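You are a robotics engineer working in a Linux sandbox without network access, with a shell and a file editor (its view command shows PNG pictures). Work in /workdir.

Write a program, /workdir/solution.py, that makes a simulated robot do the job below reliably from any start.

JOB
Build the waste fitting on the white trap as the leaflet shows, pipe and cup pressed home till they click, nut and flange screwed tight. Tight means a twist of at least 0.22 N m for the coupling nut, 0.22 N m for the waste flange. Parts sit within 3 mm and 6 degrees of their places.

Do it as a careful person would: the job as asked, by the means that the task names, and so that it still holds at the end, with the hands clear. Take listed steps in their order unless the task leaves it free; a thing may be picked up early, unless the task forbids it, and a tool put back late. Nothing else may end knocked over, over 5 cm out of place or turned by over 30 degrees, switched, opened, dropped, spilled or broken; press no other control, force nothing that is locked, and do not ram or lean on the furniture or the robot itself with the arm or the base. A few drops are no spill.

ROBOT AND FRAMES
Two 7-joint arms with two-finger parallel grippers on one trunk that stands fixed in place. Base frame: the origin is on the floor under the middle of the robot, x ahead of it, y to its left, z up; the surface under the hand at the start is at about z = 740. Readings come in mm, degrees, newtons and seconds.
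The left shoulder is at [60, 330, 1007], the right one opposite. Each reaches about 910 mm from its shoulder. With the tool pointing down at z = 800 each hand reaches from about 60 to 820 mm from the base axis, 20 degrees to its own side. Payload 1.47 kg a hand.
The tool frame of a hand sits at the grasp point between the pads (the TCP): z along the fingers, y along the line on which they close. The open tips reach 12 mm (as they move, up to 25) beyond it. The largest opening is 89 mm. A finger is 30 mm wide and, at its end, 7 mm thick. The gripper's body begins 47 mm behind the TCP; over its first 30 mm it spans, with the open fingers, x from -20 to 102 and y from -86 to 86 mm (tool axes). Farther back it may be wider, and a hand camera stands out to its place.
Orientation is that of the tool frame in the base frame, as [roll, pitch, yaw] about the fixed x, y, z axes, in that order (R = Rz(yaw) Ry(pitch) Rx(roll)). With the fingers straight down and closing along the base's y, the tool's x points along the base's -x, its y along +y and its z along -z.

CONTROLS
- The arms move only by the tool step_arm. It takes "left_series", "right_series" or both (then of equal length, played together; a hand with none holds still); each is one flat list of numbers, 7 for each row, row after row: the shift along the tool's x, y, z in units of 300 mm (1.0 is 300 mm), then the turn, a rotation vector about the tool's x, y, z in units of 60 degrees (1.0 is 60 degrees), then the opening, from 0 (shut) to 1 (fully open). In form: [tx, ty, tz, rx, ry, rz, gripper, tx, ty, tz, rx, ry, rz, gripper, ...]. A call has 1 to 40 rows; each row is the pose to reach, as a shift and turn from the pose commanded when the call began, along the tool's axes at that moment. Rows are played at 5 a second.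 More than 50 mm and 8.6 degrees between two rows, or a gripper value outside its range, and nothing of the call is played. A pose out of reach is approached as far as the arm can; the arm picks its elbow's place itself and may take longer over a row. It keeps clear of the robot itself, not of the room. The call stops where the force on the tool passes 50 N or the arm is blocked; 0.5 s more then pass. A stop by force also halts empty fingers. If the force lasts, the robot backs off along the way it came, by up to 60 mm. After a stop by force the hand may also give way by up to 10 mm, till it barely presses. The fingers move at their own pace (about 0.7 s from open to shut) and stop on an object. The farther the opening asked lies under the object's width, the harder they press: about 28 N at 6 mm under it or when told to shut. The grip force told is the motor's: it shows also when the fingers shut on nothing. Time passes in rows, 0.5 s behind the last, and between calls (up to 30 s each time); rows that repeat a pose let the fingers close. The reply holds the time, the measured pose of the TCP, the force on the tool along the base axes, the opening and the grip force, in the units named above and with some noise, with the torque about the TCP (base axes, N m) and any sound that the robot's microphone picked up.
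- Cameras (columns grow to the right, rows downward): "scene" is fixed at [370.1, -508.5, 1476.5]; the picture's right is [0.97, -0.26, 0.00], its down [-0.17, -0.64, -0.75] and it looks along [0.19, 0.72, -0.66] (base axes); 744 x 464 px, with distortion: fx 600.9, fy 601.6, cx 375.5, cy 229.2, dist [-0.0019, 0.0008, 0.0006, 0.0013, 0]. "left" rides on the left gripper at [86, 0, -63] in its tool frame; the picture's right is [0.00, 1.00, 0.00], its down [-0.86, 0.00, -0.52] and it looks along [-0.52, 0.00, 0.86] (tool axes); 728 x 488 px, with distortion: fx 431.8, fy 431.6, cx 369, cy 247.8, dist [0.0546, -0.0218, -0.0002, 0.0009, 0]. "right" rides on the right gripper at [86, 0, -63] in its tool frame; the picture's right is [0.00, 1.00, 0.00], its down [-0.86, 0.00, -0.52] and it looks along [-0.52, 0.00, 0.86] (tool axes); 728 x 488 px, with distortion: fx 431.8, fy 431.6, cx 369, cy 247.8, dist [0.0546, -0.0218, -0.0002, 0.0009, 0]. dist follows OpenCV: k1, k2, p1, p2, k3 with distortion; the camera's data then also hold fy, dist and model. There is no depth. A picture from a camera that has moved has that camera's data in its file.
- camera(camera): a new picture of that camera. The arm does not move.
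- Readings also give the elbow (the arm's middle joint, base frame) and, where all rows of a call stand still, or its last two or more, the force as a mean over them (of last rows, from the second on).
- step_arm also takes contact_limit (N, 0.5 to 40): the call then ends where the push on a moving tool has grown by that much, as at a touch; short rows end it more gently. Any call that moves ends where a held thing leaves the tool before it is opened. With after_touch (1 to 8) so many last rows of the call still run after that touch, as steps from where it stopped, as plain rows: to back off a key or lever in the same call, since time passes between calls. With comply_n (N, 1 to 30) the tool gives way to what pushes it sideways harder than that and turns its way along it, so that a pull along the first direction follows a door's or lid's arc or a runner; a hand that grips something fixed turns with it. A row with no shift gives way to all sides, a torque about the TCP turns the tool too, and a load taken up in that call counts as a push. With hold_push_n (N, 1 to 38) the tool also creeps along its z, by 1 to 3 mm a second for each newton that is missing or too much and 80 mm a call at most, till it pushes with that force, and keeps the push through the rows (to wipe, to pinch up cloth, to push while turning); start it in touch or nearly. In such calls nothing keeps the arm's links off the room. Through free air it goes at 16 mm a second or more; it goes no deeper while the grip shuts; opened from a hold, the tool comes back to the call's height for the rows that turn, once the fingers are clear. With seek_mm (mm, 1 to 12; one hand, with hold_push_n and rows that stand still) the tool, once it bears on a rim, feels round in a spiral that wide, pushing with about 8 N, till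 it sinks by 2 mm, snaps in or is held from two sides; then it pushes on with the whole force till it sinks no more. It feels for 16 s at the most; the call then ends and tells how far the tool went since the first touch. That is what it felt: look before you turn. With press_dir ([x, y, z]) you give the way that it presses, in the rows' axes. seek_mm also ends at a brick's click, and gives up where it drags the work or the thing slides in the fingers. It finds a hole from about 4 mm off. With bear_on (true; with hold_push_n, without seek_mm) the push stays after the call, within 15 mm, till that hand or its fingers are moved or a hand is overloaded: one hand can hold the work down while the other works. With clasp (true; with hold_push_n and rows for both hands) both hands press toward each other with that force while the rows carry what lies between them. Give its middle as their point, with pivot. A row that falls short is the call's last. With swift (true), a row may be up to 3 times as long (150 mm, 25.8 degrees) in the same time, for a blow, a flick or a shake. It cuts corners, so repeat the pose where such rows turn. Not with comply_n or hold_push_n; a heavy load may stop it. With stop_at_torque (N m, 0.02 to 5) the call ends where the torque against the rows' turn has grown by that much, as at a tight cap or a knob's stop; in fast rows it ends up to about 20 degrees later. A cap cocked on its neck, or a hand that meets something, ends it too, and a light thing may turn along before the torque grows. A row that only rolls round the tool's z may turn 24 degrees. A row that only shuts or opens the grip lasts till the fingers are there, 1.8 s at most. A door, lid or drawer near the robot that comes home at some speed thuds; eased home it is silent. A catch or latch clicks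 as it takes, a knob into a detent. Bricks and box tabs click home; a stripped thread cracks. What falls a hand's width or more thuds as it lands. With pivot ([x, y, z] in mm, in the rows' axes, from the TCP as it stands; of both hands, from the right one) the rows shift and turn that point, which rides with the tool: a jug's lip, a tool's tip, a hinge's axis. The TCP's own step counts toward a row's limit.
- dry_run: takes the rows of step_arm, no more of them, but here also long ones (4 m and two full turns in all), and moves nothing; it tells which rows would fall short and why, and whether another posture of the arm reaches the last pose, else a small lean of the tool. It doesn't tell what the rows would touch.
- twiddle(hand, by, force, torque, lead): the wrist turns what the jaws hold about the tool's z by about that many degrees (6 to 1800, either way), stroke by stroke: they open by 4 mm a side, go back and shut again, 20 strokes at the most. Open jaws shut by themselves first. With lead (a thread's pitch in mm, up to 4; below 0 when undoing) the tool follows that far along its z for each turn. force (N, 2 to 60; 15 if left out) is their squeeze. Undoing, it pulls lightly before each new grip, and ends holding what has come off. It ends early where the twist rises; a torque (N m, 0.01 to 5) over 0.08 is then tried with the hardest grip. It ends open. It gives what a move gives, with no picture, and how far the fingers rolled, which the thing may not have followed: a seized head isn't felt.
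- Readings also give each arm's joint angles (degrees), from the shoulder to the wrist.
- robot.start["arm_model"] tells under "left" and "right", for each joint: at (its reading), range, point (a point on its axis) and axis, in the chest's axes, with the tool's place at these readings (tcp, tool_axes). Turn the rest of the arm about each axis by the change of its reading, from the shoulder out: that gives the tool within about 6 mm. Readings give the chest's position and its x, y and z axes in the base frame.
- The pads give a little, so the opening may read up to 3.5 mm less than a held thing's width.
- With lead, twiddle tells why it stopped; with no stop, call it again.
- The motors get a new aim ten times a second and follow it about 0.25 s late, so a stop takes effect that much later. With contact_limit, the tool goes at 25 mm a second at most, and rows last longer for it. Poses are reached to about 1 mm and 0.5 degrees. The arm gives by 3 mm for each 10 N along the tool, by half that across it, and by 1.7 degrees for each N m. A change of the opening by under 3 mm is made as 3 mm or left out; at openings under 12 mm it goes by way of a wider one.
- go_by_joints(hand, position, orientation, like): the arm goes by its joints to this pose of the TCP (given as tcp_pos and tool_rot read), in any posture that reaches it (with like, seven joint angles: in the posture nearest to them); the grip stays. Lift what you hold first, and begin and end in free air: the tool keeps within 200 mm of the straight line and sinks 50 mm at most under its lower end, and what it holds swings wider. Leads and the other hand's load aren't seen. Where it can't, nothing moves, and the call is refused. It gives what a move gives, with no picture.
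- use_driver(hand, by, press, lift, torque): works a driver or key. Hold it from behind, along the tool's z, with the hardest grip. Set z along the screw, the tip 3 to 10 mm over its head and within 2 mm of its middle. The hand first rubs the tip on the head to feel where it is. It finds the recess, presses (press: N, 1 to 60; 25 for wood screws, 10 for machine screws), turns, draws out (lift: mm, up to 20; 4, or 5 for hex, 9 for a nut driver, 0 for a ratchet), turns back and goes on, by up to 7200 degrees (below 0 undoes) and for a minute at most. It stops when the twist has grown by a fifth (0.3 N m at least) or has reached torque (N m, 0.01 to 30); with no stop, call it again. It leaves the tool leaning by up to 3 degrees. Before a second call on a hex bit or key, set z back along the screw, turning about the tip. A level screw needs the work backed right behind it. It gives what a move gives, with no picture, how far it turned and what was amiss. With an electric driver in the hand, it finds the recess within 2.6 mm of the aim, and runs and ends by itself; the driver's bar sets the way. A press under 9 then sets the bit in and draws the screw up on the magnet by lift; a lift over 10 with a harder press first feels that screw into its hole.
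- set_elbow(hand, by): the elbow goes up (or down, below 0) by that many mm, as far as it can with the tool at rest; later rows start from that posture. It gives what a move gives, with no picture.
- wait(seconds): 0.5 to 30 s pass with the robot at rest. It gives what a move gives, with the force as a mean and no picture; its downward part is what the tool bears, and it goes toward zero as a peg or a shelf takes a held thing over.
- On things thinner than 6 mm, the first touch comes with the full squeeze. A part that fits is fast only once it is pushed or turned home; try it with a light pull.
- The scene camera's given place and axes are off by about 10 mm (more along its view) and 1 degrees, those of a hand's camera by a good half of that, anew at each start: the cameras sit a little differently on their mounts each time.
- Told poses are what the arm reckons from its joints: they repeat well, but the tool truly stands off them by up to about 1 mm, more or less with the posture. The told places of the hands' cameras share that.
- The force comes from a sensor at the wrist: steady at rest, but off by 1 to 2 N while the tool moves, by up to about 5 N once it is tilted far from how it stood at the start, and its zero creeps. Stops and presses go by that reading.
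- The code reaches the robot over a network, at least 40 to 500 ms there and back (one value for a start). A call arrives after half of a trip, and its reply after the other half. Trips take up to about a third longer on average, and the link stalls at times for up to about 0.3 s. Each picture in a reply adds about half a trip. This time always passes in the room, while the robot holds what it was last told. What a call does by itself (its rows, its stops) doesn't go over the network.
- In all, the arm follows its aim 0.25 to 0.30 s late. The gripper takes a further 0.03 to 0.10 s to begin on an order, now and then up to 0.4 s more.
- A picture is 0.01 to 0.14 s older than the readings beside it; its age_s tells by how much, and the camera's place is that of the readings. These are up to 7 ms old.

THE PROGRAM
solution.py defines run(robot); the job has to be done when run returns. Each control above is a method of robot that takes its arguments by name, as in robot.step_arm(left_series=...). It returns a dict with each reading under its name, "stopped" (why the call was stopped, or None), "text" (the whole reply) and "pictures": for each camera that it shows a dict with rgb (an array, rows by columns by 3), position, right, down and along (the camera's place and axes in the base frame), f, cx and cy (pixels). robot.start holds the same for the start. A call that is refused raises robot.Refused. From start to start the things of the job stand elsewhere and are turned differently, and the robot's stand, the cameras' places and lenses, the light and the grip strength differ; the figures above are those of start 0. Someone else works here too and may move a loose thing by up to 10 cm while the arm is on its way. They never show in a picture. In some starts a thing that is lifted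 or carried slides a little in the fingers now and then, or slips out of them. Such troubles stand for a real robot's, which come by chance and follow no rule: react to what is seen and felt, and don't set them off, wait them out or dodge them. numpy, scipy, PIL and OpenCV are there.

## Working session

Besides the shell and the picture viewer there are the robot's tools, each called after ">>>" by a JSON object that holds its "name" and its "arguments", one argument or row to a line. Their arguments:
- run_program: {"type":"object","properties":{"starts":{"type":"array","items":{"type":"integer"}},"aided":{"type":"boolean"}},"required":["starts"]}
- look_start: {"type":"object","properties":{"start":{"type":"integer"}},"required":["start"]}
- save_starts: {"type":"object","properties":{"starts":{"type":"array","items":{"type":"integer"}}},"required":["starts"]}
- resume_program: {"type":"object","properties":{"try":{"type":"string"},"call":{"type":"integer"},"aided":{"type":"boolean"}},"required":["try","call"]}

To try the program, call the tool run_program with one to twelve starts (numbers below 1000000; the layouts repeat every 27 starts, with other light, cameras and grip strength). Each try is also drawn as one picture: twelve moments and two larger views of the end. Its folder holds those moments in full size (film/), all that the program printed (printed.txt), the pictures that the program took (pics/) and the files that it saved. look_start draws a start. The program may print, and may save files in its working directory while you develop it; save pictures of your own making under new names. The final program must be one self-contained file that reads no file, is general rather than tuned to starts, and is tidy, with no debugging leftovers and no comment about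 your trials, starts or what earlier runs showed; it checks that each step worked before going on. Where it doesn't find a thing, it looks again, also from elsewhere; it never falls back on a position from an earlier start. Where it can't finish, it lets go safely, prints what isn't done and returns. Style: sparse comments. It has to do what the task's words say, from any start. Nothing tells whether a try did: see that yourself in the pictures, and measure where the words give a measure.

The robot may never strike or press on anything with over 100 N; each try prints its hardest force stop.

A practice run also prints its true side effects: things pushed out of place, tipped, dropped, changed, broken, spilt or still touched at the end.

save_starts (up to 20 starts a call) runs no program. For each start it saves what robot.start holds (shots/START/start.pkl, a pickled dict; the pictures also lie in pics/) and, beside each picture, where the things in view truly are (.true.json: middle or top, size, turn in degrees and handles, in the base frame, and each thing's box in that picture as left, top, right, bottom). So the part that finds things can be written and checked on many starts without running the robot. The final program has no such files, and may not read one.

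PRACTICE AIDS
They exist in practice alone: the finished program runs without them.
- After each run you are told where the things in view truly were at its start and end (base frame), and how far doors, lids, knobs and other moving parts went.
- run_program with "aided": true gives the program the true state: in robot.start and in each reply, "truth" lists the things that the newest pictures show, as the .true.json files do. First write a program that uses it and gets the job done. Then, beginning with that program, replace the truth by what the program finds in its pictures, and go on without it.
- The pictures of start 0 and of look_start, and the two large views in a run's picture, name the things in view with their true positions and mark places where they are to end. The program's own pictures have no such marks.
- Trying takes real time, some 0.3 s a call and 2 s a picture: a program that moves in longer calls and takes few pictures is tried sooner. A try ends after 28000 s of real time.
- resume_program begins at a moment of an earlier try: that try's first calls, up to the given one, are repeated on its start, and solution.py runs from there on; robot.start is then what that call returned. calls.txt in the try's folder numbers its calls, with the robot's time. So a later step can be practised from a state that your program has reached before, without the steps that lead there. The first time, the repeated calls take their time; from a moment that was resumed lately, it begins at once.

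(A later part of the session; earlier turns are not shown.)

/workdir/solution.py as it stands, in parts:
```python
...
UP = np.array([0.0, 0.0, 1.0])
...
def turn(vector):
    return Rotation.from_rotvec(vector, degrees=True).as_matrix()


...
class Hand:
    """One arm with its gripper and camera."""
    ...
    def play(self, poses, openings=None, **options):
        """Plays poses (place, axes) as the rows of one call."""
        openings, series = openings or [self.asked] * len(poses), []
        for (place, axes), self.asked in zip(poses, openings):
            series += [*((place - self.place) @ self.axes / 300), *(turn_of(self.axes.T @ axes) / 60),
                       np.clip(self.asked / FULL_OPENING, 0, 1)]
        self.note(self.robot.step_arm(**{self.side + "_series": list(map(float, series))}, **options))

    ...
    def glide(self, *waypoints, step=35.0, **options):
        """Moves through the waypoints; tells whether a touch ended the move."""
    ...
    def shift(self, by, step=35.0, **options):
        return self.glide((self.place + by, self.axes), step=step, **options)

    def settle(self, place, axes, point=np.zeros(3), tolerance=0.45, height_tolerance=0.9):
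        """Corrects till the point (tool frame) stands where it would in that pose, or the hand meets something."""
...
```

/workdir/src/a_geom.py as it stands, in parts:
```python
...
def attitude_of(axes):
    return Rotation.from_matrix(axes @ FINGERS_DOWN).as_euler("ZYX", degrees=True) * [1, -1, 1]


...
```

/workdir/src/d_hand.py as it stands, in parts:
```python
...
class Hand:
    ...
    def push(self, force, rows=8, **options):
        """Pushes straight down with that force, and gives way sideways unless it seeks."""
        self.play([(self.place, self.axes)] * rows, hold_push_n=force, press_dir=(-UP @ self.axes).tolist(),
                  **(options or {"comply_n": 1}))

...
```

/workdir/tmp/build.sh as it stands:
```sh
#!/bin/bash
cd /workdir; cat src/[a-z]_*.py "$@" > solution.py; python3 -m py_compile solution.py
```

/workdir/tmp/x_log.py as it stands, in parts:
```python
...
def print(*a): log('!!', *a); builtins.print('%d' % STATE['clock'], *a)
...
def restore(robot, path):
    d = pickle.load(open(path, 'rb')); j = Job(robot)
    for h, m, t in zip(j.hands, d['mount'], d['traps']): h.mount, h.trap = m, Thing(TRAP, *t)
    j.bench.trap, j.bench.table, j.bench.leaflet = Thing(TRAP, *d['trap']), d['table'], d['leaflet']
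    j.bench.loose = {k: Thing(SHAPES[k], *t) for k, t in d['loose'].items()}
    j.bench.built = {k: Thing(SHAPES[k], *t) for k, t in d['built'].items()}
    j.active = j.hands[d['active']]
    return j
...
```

>>> {"name": "run_program", "arguments": {
  "starts": [257,258,259,260,261,262,263,264,265,266,267,268],
  "aided": true
}}

```text
start 257: the program ran to its end; ended at 813 s after 417 calls; force stops 0; side effects: none; picture: runs/102_start257/film.png
truly, at the start (base frame, mm): pipe seal middle [496.0, 194.0, 744.0], turned 169.0 degrees; waste gasket middle [693.0, 47.0, 744.0], turned 70.0 degrees; basin plug middle [751.0, -102.0, 755.0], turned -120.0 degrees; tail pipe middle [416.0, 197.0, 756.0], turned -91.0 degrees; coupling nut middle [482.0, 81.0, 751.0], turned 17.0 degrees; waste cup middle [638.0, -98.0, 762.0], turned -113.0 degrees; waste flange middle [587.0, -215.0, 754.0], turned -28.0 degrees
truly, at the end (base frame, mm): waste gasket middle [600.0, 150.0, 908.0], turned 83.0 degrees; basin plug middle [600.0, 150.0, 916.0], turned -90.0 degrees; tail pipe middle [600.0, 150.0, 842.0], turned 156.0 degrees; coupling nut middle [600.0, 150.0, 833.0], turned 28.0 degrees; waste cup middle [600.0, 150.0, 886.0], turned -102.0 degrees; waste flange middle [600.0, 150.0, 906.0], turned -12.0 degrees
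813 the waste fitting is built

start 258: the program ran to its end; ended at 751 s after 398 calls; force stops 0; side effects: none; picture: runs/102_start258/film.png
truly, at the start (base frame, mm): pipe seal middle [552.0, -9.0, 744.0], turned -93.0 degrees; waste gasket middle [634.0, -167.0, 744.0], turned 172.0 degrees; basin plug middle [673.0, -285.0, 755.0], turned 38.0 degrees; tail pipe middle [747.0, 221.0, 756.0], turned -139.0 degrees; coupling nut middle [550.0, -82.0, 751.0], turned -116.0 degrees; waste cup middle [684.0, 138.0, 762.0], turned -172.0 degrees; waste flange middle [439.0, -32.0, 754.0], turned -65.0 degrees
truly, at the end (base frame, mm): waste gasket middle [651.0, 0.0, 908.0], turned 159.0 degrees; basin plug middle [650.0, 0.0, 916.0], turned 69.0 degrees; tail pipe middle [650.0, 0.0, 842.0], turned 75.0 degrees; coupling nut middle [650.0, 0.0, 833.0], turned -97.0 degrees; waste cup middle [650.0, 0.0, 886.0], turned 171.0 degrees; waste flange middle [650.0, 0.0, 906.0], turned -126.0 degrees
751 the waste fitting is built

start 259: the program ran to its end; ended at 754 s after 417 calls; force stops 0; side effects: none; picture: runs/102_start259/film.png
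truly, at the start (base frame, mm): pipe seal middle [547.0, 158.0, 744.0], turned 41.0 degrees; waste gasket middle [449.0, 133.0, 744.0], turned 42.0 degrees; basin plug middle [644.0, -276.0, 755.0], turned 136.0 degrees; tail pipe middle [359.0, 85.0, 756.0], turned 4.0 degrees; coupling nut middle [557.0, 263.0, 751.0], turned 122.0 degrees; waste cup middle [593.0, -173.0, 762.0], turned 167.0 degrees; waste flange middle [499.0, -25.0, 754.0], turned 41.0 degrees; leaflet middle [819.0, 138.0, 873.0], turned -97.0 degrees
truly, at the end (base frame, mm): waste gasket middle [600.0, 50.0, 908.0], turned 41.0 degrees; tail pipe middle [600.0, 50.0, 842.0], turned 134.0 degrees; coupling nut middle [600.0, 50.0, 833.0], turned 81.0 degrees; waste cup middle [600.0, 50.0, 886.0], turned 179.0 degrees; waste flange middle [600.0, 50.0, 906.0], turned 48.0 degrees
573 flange: it is no longer where it was
753 the waste fitting is built

start 260: the program ran to its end; ended at 776 s after 379 calls; force stops 0; side effects: none; picture: runs/102_start260/film.png
truly, at the start (base frame, mm): pipe seal middle [485.0, 70.0, 744.0], turned 94.0 degrees; waste gasket middle [391.0, -205.0, 744.0], turned -110.0 degrees; basin plug middle [761.0, -301.0, 755.0], turned -52.0 degrees; tail pipe middle [476.0, 226.0, 756.0], turned 159.0 degrees; coupling nut middle [526.0, -122.0, 751.0], turned -108.0 degrees; waste cup middle [669.0, 214.0, 762.0], turned -155.0 degrees; waste flange middle [624.0, -138.0, 754.0], turned 152.0 degrees
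truly, at the end (base frame, mm): waste gasket middle [600.0, 50.0, 908.0], turned -85.0 degrees; basin plug middle [600.0, 50.0, 916.0], turned -20.0 degrees; tail pipe middle [600.0, 50.0, 842.0], turned -61.0 degrees; coupling nut middle [600.0, 50.0, 833.0], turned -100.0 degrees; waste cup middle [600.0, 50.0, 886.0], turned -163.0 degrees; waste flange middle [600.0, 50.0, 906.0], turned 154.0 degrees
775 the waste fitting is built

start 261: the program ran to its end; ended at 835 s after 456 calls; force stops 0; side effects: none; picture: runs/102_start261/film.png
truly, at the start (base frame, mm): pipe seal middle [598.0, 297.0, 744.0], turned 71.0 degrees; waste gasket middle [660.0, -409.0, 744.0], turned 47.0 degrees; basin plug middle [597.0, -229.0, 755.0], turned -52.0 degrees; tail pipe middle [604.0, 167.0, 756.0], turned 29.0 degrees; coupling nut middle [490.0, -35.0, 751.0], turned -56.0 degrees; waste cup middle [444.0, 99.0, 762.0], turned -32.0 degrees; waste flange middle [709.0, -200.0, 754.0], turned 117.0 degrees
truly, at the end (base frame, mm): waste gasket middle [601.0, 0.0, 908.0], turned 102.0 degrees; basin plug middle [601.0, -1.0, 916.0], turned -94.0 degrees; tail pipe middle [600.0, 0.0, 842.0], turned -120.0 degrees; coupling nut middle [600.0, 0.0, 833.0], turned -50.0 degrees; waste cup middle [600.0, 0.0, 886.0], turned -33.0 degrees; waste flange middle [600.0, 0.0, 906.0], turned 120.0 degrees
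276 nut: it is no longer where it was
507 gasket: it slipped out of the fingers
739 plug: it slipped out of the fingers
834 the waste fitting is built

start 262: the program ran to its end; ended at 743 s after 372 calls; force stops 1, the hardest at 50 N; side effects: none; picture: runs/102_start262/film.png
truly, at the start (base frame, mm): pipe seal middle [699.0, 278.0, 744.0], turned -10.0 degrees; waste gasket middle [647.0, -377.0, 744.0], turned -159.0 degrees; basin plug middle [720.0, -181.0, 755.0], turned 150.0 degrees; tail pipe middle [519.0, 152.0, 756.0], turned 142.0 degrees; coupling nut middle [695.0, 168.0, 751.0], turned -79.0 degrees; waste cup middle [552.0, -354.0, 762.0], turned -71.0 degrees; waste flange middle [409.0, -101.0, 754.0], turned 89.0 degrees
truly, at the end (base frame, mm): waste gasket middle [650.0, 0.0, 908.0], turned -104.0 degrees; basin plug middle [650.0, 0.0, 916.0], turned 163.0 degrees; tail pipe middle [650.0, 0.0, 842.0], turned 75.0 degrees; coupling nut middle [650.0, 0.0, 833.0], turned -93.0 degrees; waste cup middle [650.0, 0.0, 886.0], turned -45.0 degrees; waste flange middle [650.0, 0.0, 906.0], turned 89.0 degrees
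743 the waste fitting is built

start 263: the program ran to its end; ended at 752 s after 399 calls; force stops 0; side effects: none; picture: runs/102_start263/film.png
truly, at the start (base frame, mm): pipe seal middle [589.0, 211.0, 744.0], turned -100.0 degrees; waste gasket middle [640.0, -144.0, 744.0], turned 56.0 degrees; basin plug middle [508.0, -13.0, 755.0], turned -4.0 degrees; tail pipe middle [470.0, 90.0, 756.0], turned 143.0 degrees; coupling nut middle [604.0, 343.0, 751.0], turned 110.0 degrees; waste cup middle [660.0, 135.0, 762.0], turned -164.0 degrees; waste flange middle [697.0, -243.0, 754.0], turned 139.0 degrees
truly, at the end (base frame, mm): waste gasket middle [651.0, 0.0, 908.0], turned 46.0 degrees; basin plug middle [650.0, 0.0, 916.0], turned -3.0 degrees; tail pipe middle [650.0, 0.0, 842.0], turned -74.0 degrees; coupling nut middle [650.0, 0.0, 833.0], turned 63.0 degrees; waste cup middle [650.0, 0.0, 886.0], turned -172.0 degrees; waste flange middle [650.0, 0.0, 906.0], turned 150.0 degrees
751 the waste fitting is built

start 264: the program ran to its end; ended at 851 s after 436 calls; force stops 0; side effects: none; picture: runs/102_start264/film.png
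truly, at the start (base frame, mm): pipe seal middle [697.0, 284.0, 744.0], turned 131.0 degrees; waste gasket middle [384.0, -55.0, 744.0], turned -158.0 degrees; basin plug middle [622.0, -216.0, 755.0], turned -82.0 degrees; tail pipe middle [478.0, 4.0, 756.0], turned 144.0 degrees; coupling nut middle [655.0, 182.0, 751.0], turned -22.0 degrees; waste cup middle [620.0, -345.0, 762.0], turned 100.0 degrees; waste flange middle [683.0, -92.0, 754.0], turned 33.0 degrees
truly, at the end (base frame, mm): waste gasket middle [601.0, 50.0, 908.0], turned -142.0 degrees; basin plug middle [600.0, 50.0, 916.0], turned -57.0 degrees; tail pipe middle [600.0, 50.0, 842.0], turned -59.0 degrees; coupling nut middle [600.0, 50.0, 833.0], turned -42.0 degrees; waste cup middle [600.0, 50.0, 886.0], turned 129.0 degrees; waste flange middle [600.0, 50.0, 906.0], turned 49.0 degrees
295 seal: it does not slide home
851 the waste fitting is built

start 265: the program ran to its end; ended at 630 s after 364 calls; force stops 0; side effects: wa flange is still touched; picture: runs/102_start265/film.png
truly, at the start (base frame, mm): pipe seal middle [521.0, 217.0, 744.0], turned -40.0 degrees; waste gasket middle [561.0, -128.0, 744.0], turned 139.0 degrees; basin plug middle [325.0, -78.0, 755.0], turned -51.0 degrees; tail pipe middle [626.0, 370.0, 756.0], turned -85.0 degrees; coupling nut middle [632.0, 256.0, 751.0], turned -31.0 degrees; waste cup middle [683.0, -66.0, 762.0], turned -13.0 degrees; waste flange middle [442.0, 4.0, 754.0], turned 123.0 degrees
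truly, at the end (base frame, mm): waste gasket middle [601.0, 50.0, 908.0], turned 159.0 degrees; basin plug middle [325.0, -78.0, 755.0], turned -51.0 degrees; tail pipe middle [600.0, 50.0, 842.0], turned -104.0 degrees; coupling nut middle [600.0, 50.0, 833.0], turned -58.0 degrees; waste cup middle [600.0, 50.0, 886.0], turned -2.0 degrees; waste flange middle [458.0, 22.0, 1061.0], turned 122.0 degrees
555 flange: it slipped out of the fingers
606 flange: it found no way there; nothing moved
610 flange: it found no way there; nothing moved
611 flange: it found no way there; nothing moved
614 flange: it found no way there; nothing moved
615 flange: it found no way there; nothing moved
618 flange: it found no way there; nothing moved
619 flange: it found no way there; nothing moved
621 flange: it found no way there; nothing moved
623 flange: it found no way there; nothing moved
625 flange: it found no way there; nothing moved
626 flange: it found no way there; nothing moved
627 letting go: it found no way there; nothing moved
628 letting go: it found no way there; nothing moved
629 letting go: it found no way there; nothing moved
629 not fitted: flange, plug

start 266: the program ran to its end; ended at 937 s after 394 calls; force stops 0; side effects: none; picture: runs/102_start266/film.png
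truly, at the start (base frame, mm): pipe seal middle [670.0, 300.0, 744.0], turned 153.0 degrees; waste gasket middle [484.0, 88.0, 744.0], turned 118.0 degrees; basin plug middle [562.0, -224.0, 755.0], turned -30.0 degrees; tail pipe middle [701.0, 157.0, 756.0], turned -134.0 degrees; coupling nut middle [495.0, -62.0, 751.0], turned -112.0 degrees; waste cup middle [647.0, -93.0, 762.0], turned 159.0 degrees; waste flange middle [659.0, -277.0, 754.0], turned -10.0 degrees
truly, at the end (base frame, mm): pipe seal middle [601.0, 50.0, 836.0], turned 134.0 degrees; waste gasket middle [600.0, 50.0, 908.0], turned 108.0 degrees; tail pipe middle [600.0, 50.0, 842.0], turned -106.0 degrees; coupling nut middle [600.0, 50.0, 833.0], turned -99.0 degrees
936 the waste fitting is built

start 267: the program ran to its end; ended at 839 s after 436 calls; force stops 0; side effects: none; picture: runs/102_start267/film.png
truly, at the start (base frame, mm): pipe seal middle [675.0, 182.0, 744.0], turned 95.0 degrees; waste gasket middle [701.0, -331.0, 744.0], turned 115.0 degrees; basin plug middle [576.0, -122.0, 755.0], turned 42.0 degrees; tail pipe middle [593.0, 195.0, 756.0], turned 30.0 degrees; coupling nut middle [477.0, 74.0, 751.0], turned 125.0 degrees; waste cup middle [694.0, -154.0, 762.0], turned 10.0 degrees; waste flange middle [477.0, -249.0, 754.0], turned 56.0 degrees
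truly, at the end (base frame, mm): waste gasket middle [601.0, 50.0, 908.0], turned 144.0 degrees; basin plug middle [600.0, 50.0, 916.0], turned 57.0 degrees; tail pipe middle [600.0, 50.0, 842.0], turned 9.0 degrees; coupling nut middle [600.0, 50.0, 833.0], turned 115.0 degrees; waste cup middle [600.0, 50.0, 886.0], turned 26.0 degrees; waste flange middle [600.0, 50.0, 906.0], turned 59.0 degrees
99 pipe: it is no longer where it was
838 the waste fitting is built

start 268: the program ran to its end; ended at 814 s after 431 calls; force stops 0; side effects: none; picture: runs/102_start268/film.png
truly, at the start (base frame, mm): pipe seal middle [495.0, 209.0, 744.0], turned 177.0 degrees; waste gasket middle [644.0, -143.0, 744.0], turned 104.0 degrees; basin plug middle [726.0, -129.0, 755.0], turned -41.0 degrees; tail pipe middle [507.0, 57.0, 756.0], turned -57.0 degrees; coupling nut middle [767.0, 51.0, 751.0], turned 113.0 degrees; waste cup middle [686.0, 310.0, 762.0], turned 167.0 degrees; waste flange middle [611.0, -242.0, 754.0], turned 125.0 degrees
truly, at the end (base frame, mm): waste gasket middle [650.0, 100.0, 908.0], turned 137.0 degrees; basin plug middle [650.0, 100.0, 916.0], turned -175.0 degrees; tail pipe middle [650.0, 100.0, 842.0], turned 149.0 degrees; coupling nut middle [650.0, 100.0, 833.0], turned 140.0 degrees; waste cup middle [650.0, 100.0, 886.0], turned 145.0 degrees; waste flange middle [650.0, 100.0, 906.0], turned 143.0 degrees
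558 flange: it is no longer where it was
717 plug: it slipped out of the fingers
813 the waste fitting is built
```

```bash
cd /workdir && awk '$1>=530' runs/102_start265/log.txt | cut -c1-260; echo; grep -B5 -A2 "passed its" runs/102_start262/log.txt | cut -c1-200; echo; awk '$1>=190 && $1<=375' runs/102_start264/log.txt | cut -c1-200; python3 tmp/summ.py 102
```

```text
 530   push 13  tips [  0.5   0.  172.6] w 45.6 [ 0.7  0.3 12.5]
 538   stack [  0.3  -0.3 163.2] 0.88 err [-0.   0.5 -0.2] tilt 0/0
 538 state flange after call 300
 538 == flange
 538 take left [441.8   4.5 772. ] [-45.  -0.   0.] effort 6
 551   shut w 58.8 low corner 11.4 [-0.6  0.5  2.8]
 553   load [ 0.1  0.1 -0.1] turn 0.0 [0.65, 0.65] w 58.5 err [0.2 0.7 0.2] tilt 0/0
 555   >> ['heard: thud', 'stopped in row 5 (left hand): the held thing left the tool']
 555 !! flange: it slipped out of the fingers
 565   stack None 0.22 
 576 loose flange(458,22,t62 b-136) plug(325,-77)
 582   confirm True turned 1 [0.63, 0.0] err [0.7 0.7 0.3] tilt 61/61
 582 == flange
 582 take right [448.2  12.8 773.9] [44. 45.  0.] effort 136
 602   shut w 57.5 low corner 8.3 [-0.2 -1.3  1.7]
 604   load [0.2 0.3 0.9] turn 0.2 [0.6, 0.58] w 57.5 err [ 0.6 -0.1  0.2] tilt 61/61
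 606   repose [ 143.  -35.  -72.  118.  107.  -47. -120.]
 606 !! flange: it found no way there; nothing moved
 608 lay down
 610   repose [ 144.  -36.  -70.  112.  110.  -52. -126.]
 610 !! flange: it found no way there; nothing moved
 610 == flange
 611   repose [ 144.  -36.  -70.  112.  110.  -52. -126.]
 611 !! flange: it found no way there; nothing moved
 611 lay down
 614   repose [ 144.  -36.  -70.  112.  110.  -52. -126.]
 614 !! flange: it found no way there; nothing moved
 614 == flange
 615   repose [ 144.  -36.  -70.  112.  110.  -52. -126.]
 615 !! flange: it found no way there; nothing moved
 615 lay down
 618   repose [ 144.  -36.  -70.  112.  110.  -52. -126.]
 618 !! flange: it found no way there; nothing moved
 618 == flange
 619   repose [ 144.  -36.  -70.  112.  110.  -52. -126.]
 619 !! flange: it found no way there; nothing moved
 619 lay down
 621   repose [ 144.  -36.  -70.  112.  110.  -52. -126.]
 621 !! flange: it found no way there; nothing moved
 621 == flange
 623   repose [ 144.  -36.  -70.  112.  110.  -52. -126.]
 623 !! flange: it found no way there; nothing moved
 623 lay down
 625   repose [ 144.  -36.  -70.  112.  110.  -52. -126.]
 625 !! flange: it found no way there; nothing moved
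 625 == flange
 626   repose [ 144.  -36.  -70.  112.  110.  -52. -126.]
 626 !! flange: it found no way there; nothing moved
 626 lay down
 627   repose [ 144.  -36.  -70.  112.  110.  -52. -126.]
 627 !! letting go: it found no way there; nothing moved
 627 lay down
 628   repose [ 144.  -36.  -70.  112.  110.  -52. -126.]
 628 !! letting go: it found no way there; nothing moved
 628 lay down
 629   repose [ 144.  -36.  -70.  112.  110.  -52. -126.]
 629 !! letting go: it found no way there; nothing moved
 629 !! not fitted: flange, plug

 525   push 2.5  tips [-18.6  13.3 168.2] w 12.1 [ 0.2 -0.4  2.8]
 540   stack [  0.3   0.2 165.3] 0.83 err [ 0.8  0.3 -0. ] tilt 1/1
 546   gauge 45 -> 44.9 asked 45.0
 553   push 13  tips [  0.5  -0.1 172.4] w 45.6 [ 0.1 -0.7 10.7]
 554   push 13  tips [  0.1   0.5 172.7] w 46.1 [ 0.6 -0.5 12.9]
 556   >> ['stopped in row 5 (right hand): the force on the tool passed its limit at 50 N (the readings are from after the stop)']
 562   stack [ -0.2   0.1 163.5] 0.86 err [ 0.3  0.2 -0.8] tilt 0/0
 562 state flange after call 303

 194   shut w 11.5 low corner 4.4 [0.1 0.2 0.2]
 196   load [-0.1  0.1 -0.8] turn 0.5 [0.83, 0.84] w 11.5 err [-0.4  0.3  0.5] tilt 0/0
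 200   load [ 0.1 -0.6  0.7] turn 0.1 [0.85, 0.85] w 11.5 err [0.3 0.2 0.7] tilt 0/1
 203   load [-0.2  0.5 -0.1] turn 0.1 [0.82, 0.82] w 11.5 err [-0.   0.3  0.7] tilt 0/1
 211   let go l [605.2  62.  906.2] [-20.   0.  -0.] w11.5 F[0.8 0.2 0.2] [  0.1  -1.  137. ]
 214   push 9  tips [  4.9  12.3 140.5] w 11.5 [0.2 0.8 8.6]
 218   push 2.5  tips [  5.2  12.9 140.6] w 14.4 [2.8 0.3 2. ]
 230   stack [ -0.6  -0.7 135.8] 0.89 err [-0.3  0.1  0.1] tilt 0/1
 237   gauge 28 -> 27.6 asked 28.0
 245   push 13  tips [  0.9   0.4 142.4] w 28.1 [-0.6  1.2 10.5]
 246   push 13  tips [  0.8   0.4 142.3] w 28.1 [ 0.4  0.8 12. ]
 248   push 16  tips [  0.8   0.3 140.7] w 28.3 [-1.3  1.6 15.2]
 249   push 16  tips [  0.5   0.6 140.1] w 28.3 [ 0.8  0.6 14.4]
 257   gauge 33.8 -> 33.6 asked 33.8
 265   push 16  tips [  0.7  -0.8 139.7] w 34.4 [-3.2  2.5 14.9]
 266   push 16  tips [  0.6  -0.7 139.5] w 34.4 [ 0.3  0.6 14.7]
 282   gauge 34.199999999999996 -> 34.8 asked 34.6
 290   push 19  tips [  1.3   0.2 137.4] w 36.8 [-3.6  2.6 15.6]
 295 !! seal: it does not slide home
 302   stack [  0.4  -0.6 130.2] 0.91 err [ 0.7 -0.6  0.5] tilt 0/0
 302 == seal
 304   stack [  0.1  -0.1 129.9] 0.91 err [ 0.4 -0.2  0.2] tilt 0/0
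 311   gauge 28 -> 28.1 asked 28.0
 321   push 13  tips [ -0.   -0.6 138.2] w 28.1 [-2.2  2.  12.3]
 327   gauge 33.8 -> 34.0 asked 33.8
 331   push 13  tips [  0.2  -0.1 137.8] w 34.4 [-2.7  2.  12.3]
 333   push 13  tips [  0.2  -0.  137.7] w 34.4 [-0.4  0.7 12.6]
 334   push 16  tips [  0.1  -0.2 137.6] w 34.8 [ 0.4  0.5 14.7]
 341   gauge 34.199999999999996 -> 34.0 asked 34.2
 348   push 19  tips [ -0.1  -0.1 137.1] w 34.8 [-4.1  2.7 16.2]
 350   push 19  tips [ -0.5  -0.1 133.9] w 34.8 [ 0.4  0.3 15.2]
 351   push 19  tips [ -0.5   0.1 129.2] w 34.8 [-0.2  0.7 15.2]
 359   gauge 32.7 -> 32.9 asked 32.7
 362   push 19  tips [ -1.3   0.7 123.5] w 32.4 [-0.7  0.8 16. ]
 364   push 19  tips [ -1.6   0.8 122.2] w 32.4 [ 0.1  0.6 18. ]
 367   push 22  tips [ -1.5   0.9 117.5] w 32.9 [ 1.7  0.1 18.8]
 369   push 22  tips [ -1.6   0.6 112.5] w 32.9 [ 0.8  0.2 19.1]
 371   push 22  tips [ -1.7   1.  109.8] w 32.9 [ 0.6  0.5 19.4]
 372   push 22  tips [ -1.8   0.6 106.5] w 32.9 [ 0.8  0.5 19. ]
 374   push 22  tips [ -1.6   0.9 103. ] w 32.9 [ 0.3  0.2 19.2]
102_start257 pi 28N 64.5 se 16N 91.6 nu 6N 81.8 cu 20N 123.2 ga 16N 163.0 fl 6N 151.6 pl N 159.3
102_start258 pi 35N 64.4 se 13N 94.4 nu N 81.0 cu 28N 123.4 ga 16N 163.7 fl 6N 151.6 pl N 159.5
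102_start259 pi 20N 64.3 se 19N 90.4 nu N 81.1 cu 28N 123.8 ga 13N 164.0 fl N 151.7 pl N 159.7
      103 pipe load [-11.2   0.6   7.7] turn 24.4 [0.2, 0.33] w 31.3 err [-11.1  11.2   2.1] tilt 24/36
      105 pipe load [-9.1  0.1 10.8] turn 22.2 [0.21, 0.5] w 31.3 err [-1.2  1.3 -0.3] tilt 22/12
      118 pipe load [-3.7 -0.3  1.5] turn 9.6 [0.48, 0.74] w 31.3 err [ 0.9 -0.9 -1. ] tilt 11/11
102_start260 pi 28N 63.8 se 13N 92.4 nu N 81.4 cu 20N 123.4 ga 13N 163.3 fl N 151.2 pl 6N 159.3
102_start261 pi 28N 63.3 se 13N 94.2 nu 6N 80.7 cu 28N 122.9 ga 13N 164.0 fl N 151.4 pl 36N 159.6
102_start262 pi 28N 65.0 se 16N 92.1 nu N 81.8 cu 20N 123.7 ga 13N 163.5 fl 6N 151.8 pl 6N 160.1
      556 gasket ['stopped in row 5 (right hand): the force on the tool passed its limit at 50 N (the readings are from after the stop)']
102_start263 pi 28N 64.2 se 16N 91.9 nu N 81.4 cu 20N 123.2 ga 13N 163.4 fl 6N 152.0 pl 6N 159.7
102_start264 pi 20N 63.6 se 22N 94.3 nu N 81.0 cu 28N 123.4 ga 13N 163.6 fl N 151.6 pl 6N 160.4
102_start265 pi 28N 64.0 se 13N 92.2 nu 6N 81.2 cu 35N 123.6 ga 13N 163.2 fl N None pl N None
      608 flange lay
      611 flange lay
      615 flange lay
      619 flange lay
      623 flange lay
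      626 flange lay
      627 flange lay
      628 flange lay
102_start266 pi 28N 64.7 se 16N 91.3 nu N 80.5 cu 28N 123.3 ga 16N 163.3 fl 6N 151.4 pl 6N 159.6
      131 pipe lay
102_start267 pi 20N 64.4 se 22N 92.5 nu N 81.6 cu 20N 123.5 ga 13N 163.7 fl N 151.7 pl 6N 160.8
      122 pipe lay
102_start268 pi 28N 64.5 se 13N 92.1 nu N 81.9 cu 28N 123.6 ga 13N 163.2 fl 6N 151.8 pl 6N 158.2
```

View /workdir/runs/102_start265/film.png

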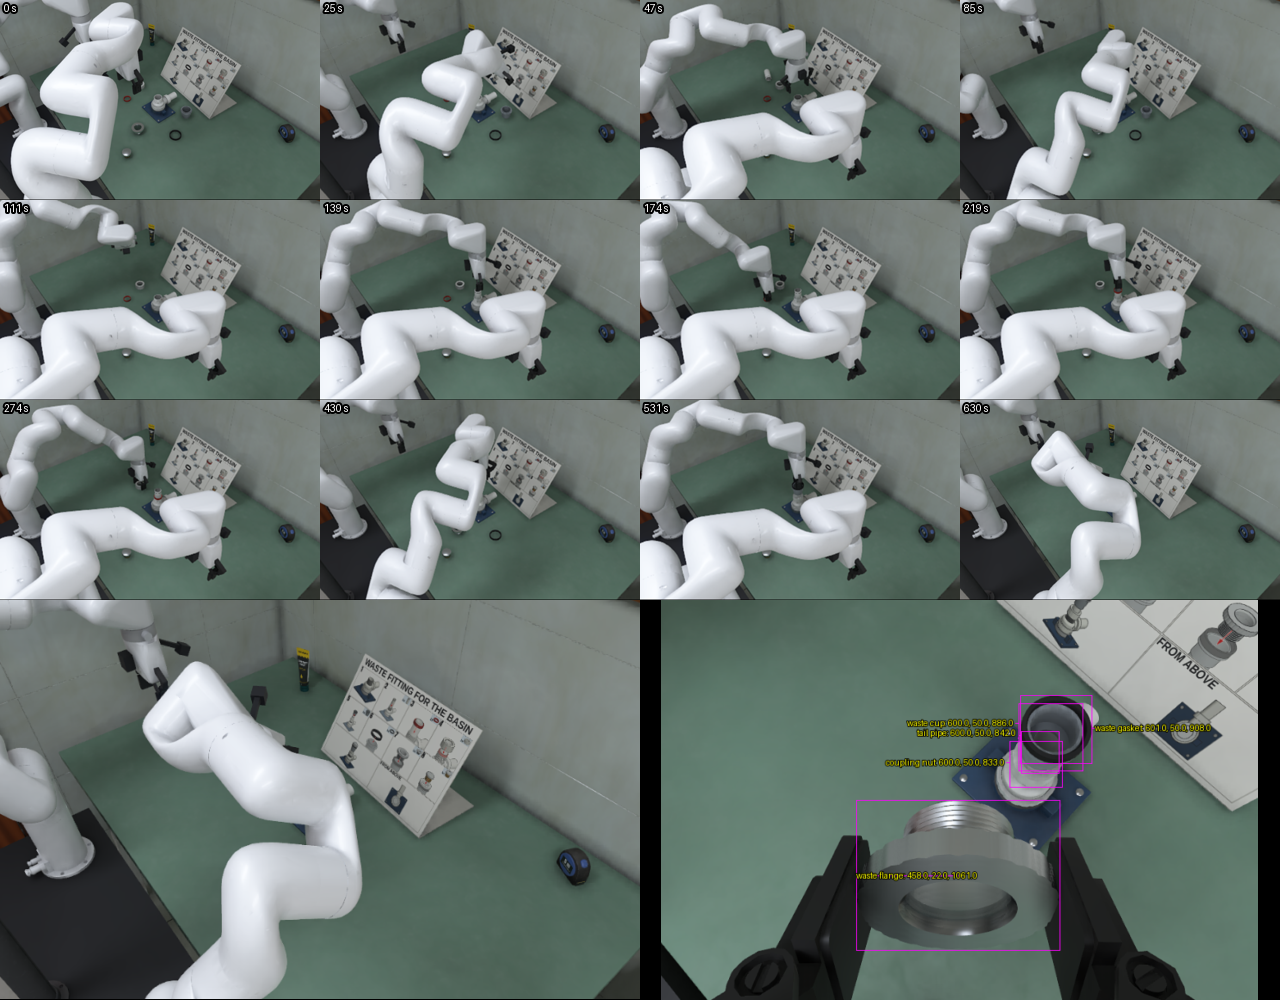

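```bash
cd /workdir && cat > tmp/x_spike.py <<'E'
def run(robot):
    j = restore(robot, '/workdir/runs/098_start249/state_gasket.pkl'); h = j.hands[1]; h.asked = 45.0
    def show(w): builtins.print(w, h.tips - h.trap.foot, attitude_of(h.axes), h.opening, h.force, h.stopped[:70])
    builtins.print(robot.start['text'])
    old = robot.step_arm
    class W:
        def step_arm(self, **k):
            r = old(**k); builtins.print('\n'.join(l for l in r['text'].split('\n') if not l.startswith(('left', 'chest')))); return r
        start = robot.start
    h.robot = W()
    h.push(1.5, 5); show('a')
E
tmp/build.sh tmp/x_log.py tmp/x_spike.py
```

```text
(no output)
```

>>> {"name": "resume_program", "arguments": {
  "try": "098_start249",
  "call": 381,
  "aided": true
}}

```text
start 249: the program ran to its end; ended at 754 s after 1 calls; force stops 1, the hardest at 50 N; side effects: none; picture: runs/103_start249/film.png
truly, at the start (base frame, mm): pipe seal middle [716.0, -51.0, 744.0], turned 52.0 degrees; waste gasket middle [575.0, -80.0, 744.0], turned -101.0 degrees; basin plug middle [451.0, -112.0, 755.0], turned -9.0 degrees; tail pipe middle [713.0, 179.0, 756.0], turned 156.0 degrees; coupling nut middle [604.0, 192.0, 751.0], turned 103.0 degrees; waste cup middle [443.0, 58.0, 762.0], turned 125.0 degrees; waste flange middle [583.0, -224.0, 754.0], turned -5.0 degrees
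truly, at the end (base frame, mm): waste gasket middle [600.0, 50.0, 908.0], turned -121.0 degrees; basin plug middle [451.0, -112.0, 755.0], turned -9.0 degrees; tail pipe middle [600.0, 50.0, 842.0], turned -106.0 degrees; coupling nut middle [600.0, 50.0, 833.0], turned 89.0 degrees; waste cup middle [600.0, 50.0, 886.0], turned 120.0 degrees; waste flange middle [583.0, -224.0, 754.0], turned -5.0 degrees; leaflet middle [880.0, -61.0, 873.0], turned -95.0 degrees
clock: 752.2
left_tcp_pos: [399.2, 419.7, 1019.4]
left_tool_rot: [-180.0, -0.1, 0.0]
left_contact_force: [0.0, -0.4, 0.1]
left_mean force: [-0.07, -0.44, 0.13]
left_moment: [0.05, 0.02, 0.0]
left_grip_width: 88.8
left_grip_force: 0.1
left_joint angles: [8.7, -26.5, -19.6, 132.1, -8.9, 73.2, -6.4]
left_elbow: [-23.0, 360.0, 1291.0]
right_tcp_pos: [599.8, 50.5, 935.6]
right_tool_rot: [179.9, -0.3, 35.1]
right_contact_force: [-0.4, -0.7, 12.6]
right_mean force: [-0.68, -0.27, 12.0]
right_moment: [-0.12, 0.11, 0.02]
right_grip_width: 45.5
right_grip_force: 2.1
right_joint angles: [26.8, 41.9, 14.2, 63.2, -9.9, 75.6, 4.7]
right_elbow: [263.0, -213.0, 1191.0]
right joints allow a turn about the tool's z of: [180.0, -190.0]
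chest position: [-0.2, -0.1, 1007.0]
chest axes: [[1.0, 0.0, 0.0003], [0.0, 1.0, 0.0], [-0.0003, 0.0, 1.0]]
clock: 754.0
right_tcp_pos: [599.1, 49.8, 936.1]
right_tool_rot: [179.9, 0.0, 34.9]
right_contact_force: [0.1, 0.5, -0.3]
right_mean force: [1.09, 0.99, 8.56]
right_moment: [-0.06, 0.03, 0.01]
right_grip_width: 44.8
right_grip_force: 0.1
right_joint angles: [26.8, 42.0, 14.1, 63.0, -9.8, 76.2, 4.9]
right_elbow: [263.0, -213.0, 1191.0]
right joints allow a turn about the tool's z of: [180.0, -190.0]
stops so far: 1, the hardest at 50 N
stopped in row 5 (right hand): the force on the tool passed its limit at 50 N (the readings are from after the stop); the commanded pose is now the measured one
a [ -0.9  -0.1 173.1] [34.9 -0.  -0.1] 44.8 [ 0.1  0.5 -0.3] stopped in row 5 (right hand): the force on the tool passed its limit
```

```bash
cd /workdir && awk '$2>552 && $2<558' runs/102_start262/calls.txt; cat > tmp/x_spike.py <<'E'
def run(robot):
    h = max((Hand(robot, s) for s in ('left', 'right')), key=lambda h: h.force[2]); h.asked = 45.0
    def show(w): builtins.print(w, h.tips, h.opening, h.force, h.stopped[:70])
    show('start')
    for rep in range(25):
        h.shift((0.3 * h.force[2] + 2) * UP, step=3)
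        if rep == 0 or h.stopped: show(rep)
        h.shift(-6 * UP, step=1.5, contact_limit=3)
        for _ in range(2):
            h.push(13, 4)
            if h.stopped: show('push')
    show('end')
E
tmp/build.sh tmp/x_log.py tmp/x_spike.py; sed -i "s/^wrapm(Hand, 'push'.*//" solution.py
```

```text
296 553.1 s step_arm
297 554.6 s step_arm
298 556.5 s step_arm
```

>>> {"name": "resume_program", "arguments": {
  "try": "098_start249",
  "call": 381,
  "aided": true
}}

```text
start 249: the program ran to its end; ended at 897 s after 100 calls; force stops 0; side effects: wa gasket is still touched; picture: runs/104_start249/film.png
truly, at the start (base frame, mm): pipe seal middle [716.0, -51.0, 744.0], turned 52.0 degrees; waste gasket middle [575.0, -80.0, 744.0], turned -101.0 degrees; basin plug middle [451.0, -112.0, 755.0], turned -9.0 degrees; tail pipe middle [713.0, 179.0, 756.0], turned 156.0 degrees; coupling nut middle [604.0, 192.0, 751.0], turned 103.0 degrees; waste cup middle [443.0, 58.0, 762.0], turned 125.0 degrees; waste flange middle [583.0, -224.0, 754.0], turned -5.0 degrees
truly, at the end (base frame, mm): waste gasket middle [600.0, 50.0, 908.0], turned -121.0 degrees; tail pipe middle [600.0, 50.0, 842.0], turned -106.0 degrees; coupling nut middle [600.0, 50.0, 833.0], turned 89.0 degrees; waste cup middle [600.0, 50.0, 886.0], turned 120.0 degrees; waste flange middle [583.0, -224.0, 754.0], turned -5.0 degrees; leaflet middle [880.0, -61.0, 873.0], turned -95.0 degrees
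start [599.9  50.5 912.4] 45.5 [-0.4 -0.7 12.6] 
0 [599.9  50.4 912.5] 45.1 [1.9 0.9 6.6] 
end [575.7  33.2 841.8] 45.1 [ 0.4  1.  10.4]
```

```bash
cd /workdir && cat > tmp/x_spike.py <<'E'
def run(robot):
    h = max((Hand(robot, s) for s in ('left', 'right')), key=lambda h: h.force[2]); h.asked = 45.0
    place, axes = h.place + 5 * UP, h.axes; rng = np.random.default_rng(1)
    out = {0: [], 1: []}
    for rep in range(120):
        v = rep % 2
        h.play([(h.place, h.axes)] * 5, hold_push_n=1.5, press_dir=(-UP @ h.axes).tolist(), **({'comply_n': 1} if v else {}))
        if h.stopped: builtins.print(rep, 'comply', v, h.stopped[:70])
        out[v].append(h.force[2])
        h.glide((place, axes)); h.settle(place + np.r_[rng.normal(0, .5, 2), 0], turn(UP * rng.uniform(-8, 8)) @ axes)
        h.shift(-9 * UP, step=1.5, contact_limit=3)
        for _ in range(2):
            h.push(13, 4)
            if h.stopped: builtins.print(rep, 'push', h.stopped[:70])
    builtins.print([(np.mean(o), np.max(o)) for o in out.values()])
E
tmp/build.sh tmp/x_log.py tmp/x_spike.py; sed -i "s/^wrapm(Hand, 'push'.*//" solution.py
```

```text
(no output)
```

>>> {"name": "resume_program", "arguments": {
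  "try": "098_start249",
  "call": 381,
  "aided": true
}}

```text
start 249: the program ran to its end; ended at 2044 s after 942 calls; force stops 2, the hardest at 50 N; side effects: wa gasket is still touched; picture: runs/105_start249/film.png
truly, at the start (base frame, mm): pipe seal middle [716.0, -51.0, 744.0], turned 52.0 degrees; waste gasket middle [575.0, -80.0, 744.0], turned -101.0 degrees; basin plug middle [451.0, -112.0, 755.0], turned -9.0 degrees; tail pipe middle [713.0, 179.0, 756.0], turned 156.0 degrees; coupling nut middle [604.0, 192.0, 751.0], turned 103.0 degrees; waste cup middle [443.0, 58.0, 762.0], turned 125.0 degrees; waste flange middle [583.0, -224.0, 754.0], turned -5.0 degrees
truly, at the end (base frame, mm): waste gasket middle [600.0, 50.0, 908.0], turned -122.0 degrees; basin plug middle [451.0, -112.0, 755.0], turned -9.0 degrees; tail pipe middle [600.0, 50.0, 842.0], turned -106.0 degrees; coupling nut middle [600.0, 50.0, 833.0], turned 90.0 degrees; waste cup middle [600.0, 50.0, 886.0], turned 120.0 degrees; waste flange middle [583.0, -224.0, 754.0], turned -5.0 degrees; leaflet middle [880.0, -61.0, 873.0], turned -95.0 degrees
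0 comply 0 stopped in row 5 (right hand): the force on the tool passed its limit 
48 push stopped in row 2 (right hand): the force on the tool passed its limit 
[(np.float64(2.6766666666666667), np.float64(3.2)), (np.float64(2.7066666666666666), np.float64(3.2))]
```

```bash
cd /workdir && awk '$1>=730' runs/102_start261/log.txt | cut -c1-200; awk '$2>602 && $2<607' runs/102_start265/calls.txt; awk '$1>=85 && $1<=140' runs/102_start259/log.txt | cut -c1-200
```

```text
 736   shut w 39.6 low corner 15.2 [-0.4  0.4  0.3]
 738   load [-0.8 -0.3  0.1] turn 0.6 [0.68, 0.73] w 39.6 err [-1.5 -0.4 -0.6] tilt 1/0
 739   >> ['heard: thud', 'stopped in row 5 (right hand): the held thing left the tool']
 739 !! plug: it slipped out of the fingers
 749   stack None 0.32 
 758 loose plug(586,-195,t76 b107)
 762   confirm True turned 0 [0.61, 0.36] err [-1.1 -0.5 -0.1] tilt 76/75
 762 == plug
 762 take left [ 582.2 -180.1  772.7] [-73.  32.   0.] effort 226
 783   shut w 39.3 low corner 5.0 [-0.2 -0.1 -0.4]
 785   load [-1.3  0.4 -0.1] turn 1.4 [0.67, 0.73] w 39.3 err [ 0.   0.8 -0.6] tilt 74/76
 790   load [ 0.3 -0.1  0.3] turn 0.3 [0.71, 0.71] w 39.3 err [0.4 1.1 0.8] tilt 0/2
 792   load [-0.5 -0.1 -0. ] turn 0.1 [0.69, 0.69] w 39.3 err [0.9 1.2 0.7] tilt 0/2
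 798   push 6  tips [  3.3   4.9 190.7] w 39.3 [0.1 1.7 5.4]
 799   load [-0.1  0.1 -0. ] turn 0.4 [0.71, 0.71] w 39.3 err [0.2 1.8 0.3] tilt 0/2
 802   push 6  tips [  2.8   5.  190.7] w 39.3 [0.6 0.  4.8]
 805   push 12  tips [  2.8   4.9 190.6] w 39.3 [ 0.2  1.2 10.8]
 809   push 18  tips [  2.7   5.  190.9] w 39.3 [-0.7  1.  17.9]
 812   push 24  tips [  2.6   5.1 191. ] w 39.3 [-0.7  0.3 23.3]
 815   push 30  tips [  2.6   5.  191. ] w 39.3 [-0.4  0.5 29.2]
 819   push 36  tips [  2.4   5.1 191.1] w 39.3 [-0.4  0.1 34.7]
 820   let go l [594.1  -9.2 948.2] [-122.  -44.   -2.] w39.3 F[ 6.4 -3.   5.9] [ -0.6   2.2 174.9]
 830   stack [  0.5  -0.2 159.6] 0.77 err [-0.4  0.8 -1.3] tilt 0/0
 834 !! the waste fitting is built
333 602.6 s step_arm
334 604.0 s step_arm
335 604.1 s camera
336 606.8 s step_arm
  94   shut w 31.7 low corner 0.8 [-0.3  0.3 -0.4]
  96   load [-0.2  0.3  0.6] turn 0.7 [0.88, 0.87] w 31.7 err [ 0.1 -1.3 -1.1] tilt 90/90
  97   repose [  -1.    6.   37.  121.   48.   62. -113.]
 103   load [-11.2   0.6   7.7] turn 24.4 [0.2, 0.33] w 31.3 err [-11.1  11.2   2.1] tilt 24/36
 105   load [-9.1  0.1 10.8] turn 22.2 [0.21, 0.5] w 31.3 err [-1.2  1.3 -0.3] tilt 22/12
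 115   push 6  tips [ -8.3   7.8 148.9] w 31.3 [-0.1 -0.2  5.1]
 116   load [0.7 0.1 0.1] turn 1.0 [0.46, 0.5] w 31.3 err [-1.5  2.  -0. ] tilt 1/11
 118   load [-3.7 -0.3  1.5] turn 9.6 [0.48, 0.74] w 31.3 err [ 0.9 -0.9 -1. ] tilt 11/11
 121   load [ 0.4 -0.2  0.1] turn 0.1 [0.76, 0.76] w 31.3 err [ 0.7 -1.5 -1.1] tilt 0/0
 130   let go r [585.4  65.2 886.9] [133.  -9.   0.] w31.3 F[-0.2  0.1  0.4] [ 0.4  0.3 67.4]
 139   stack [-0.  -0.3 66.2] 0.74 err [-0.6 -1.1 -1.6] tilt 0/0
```

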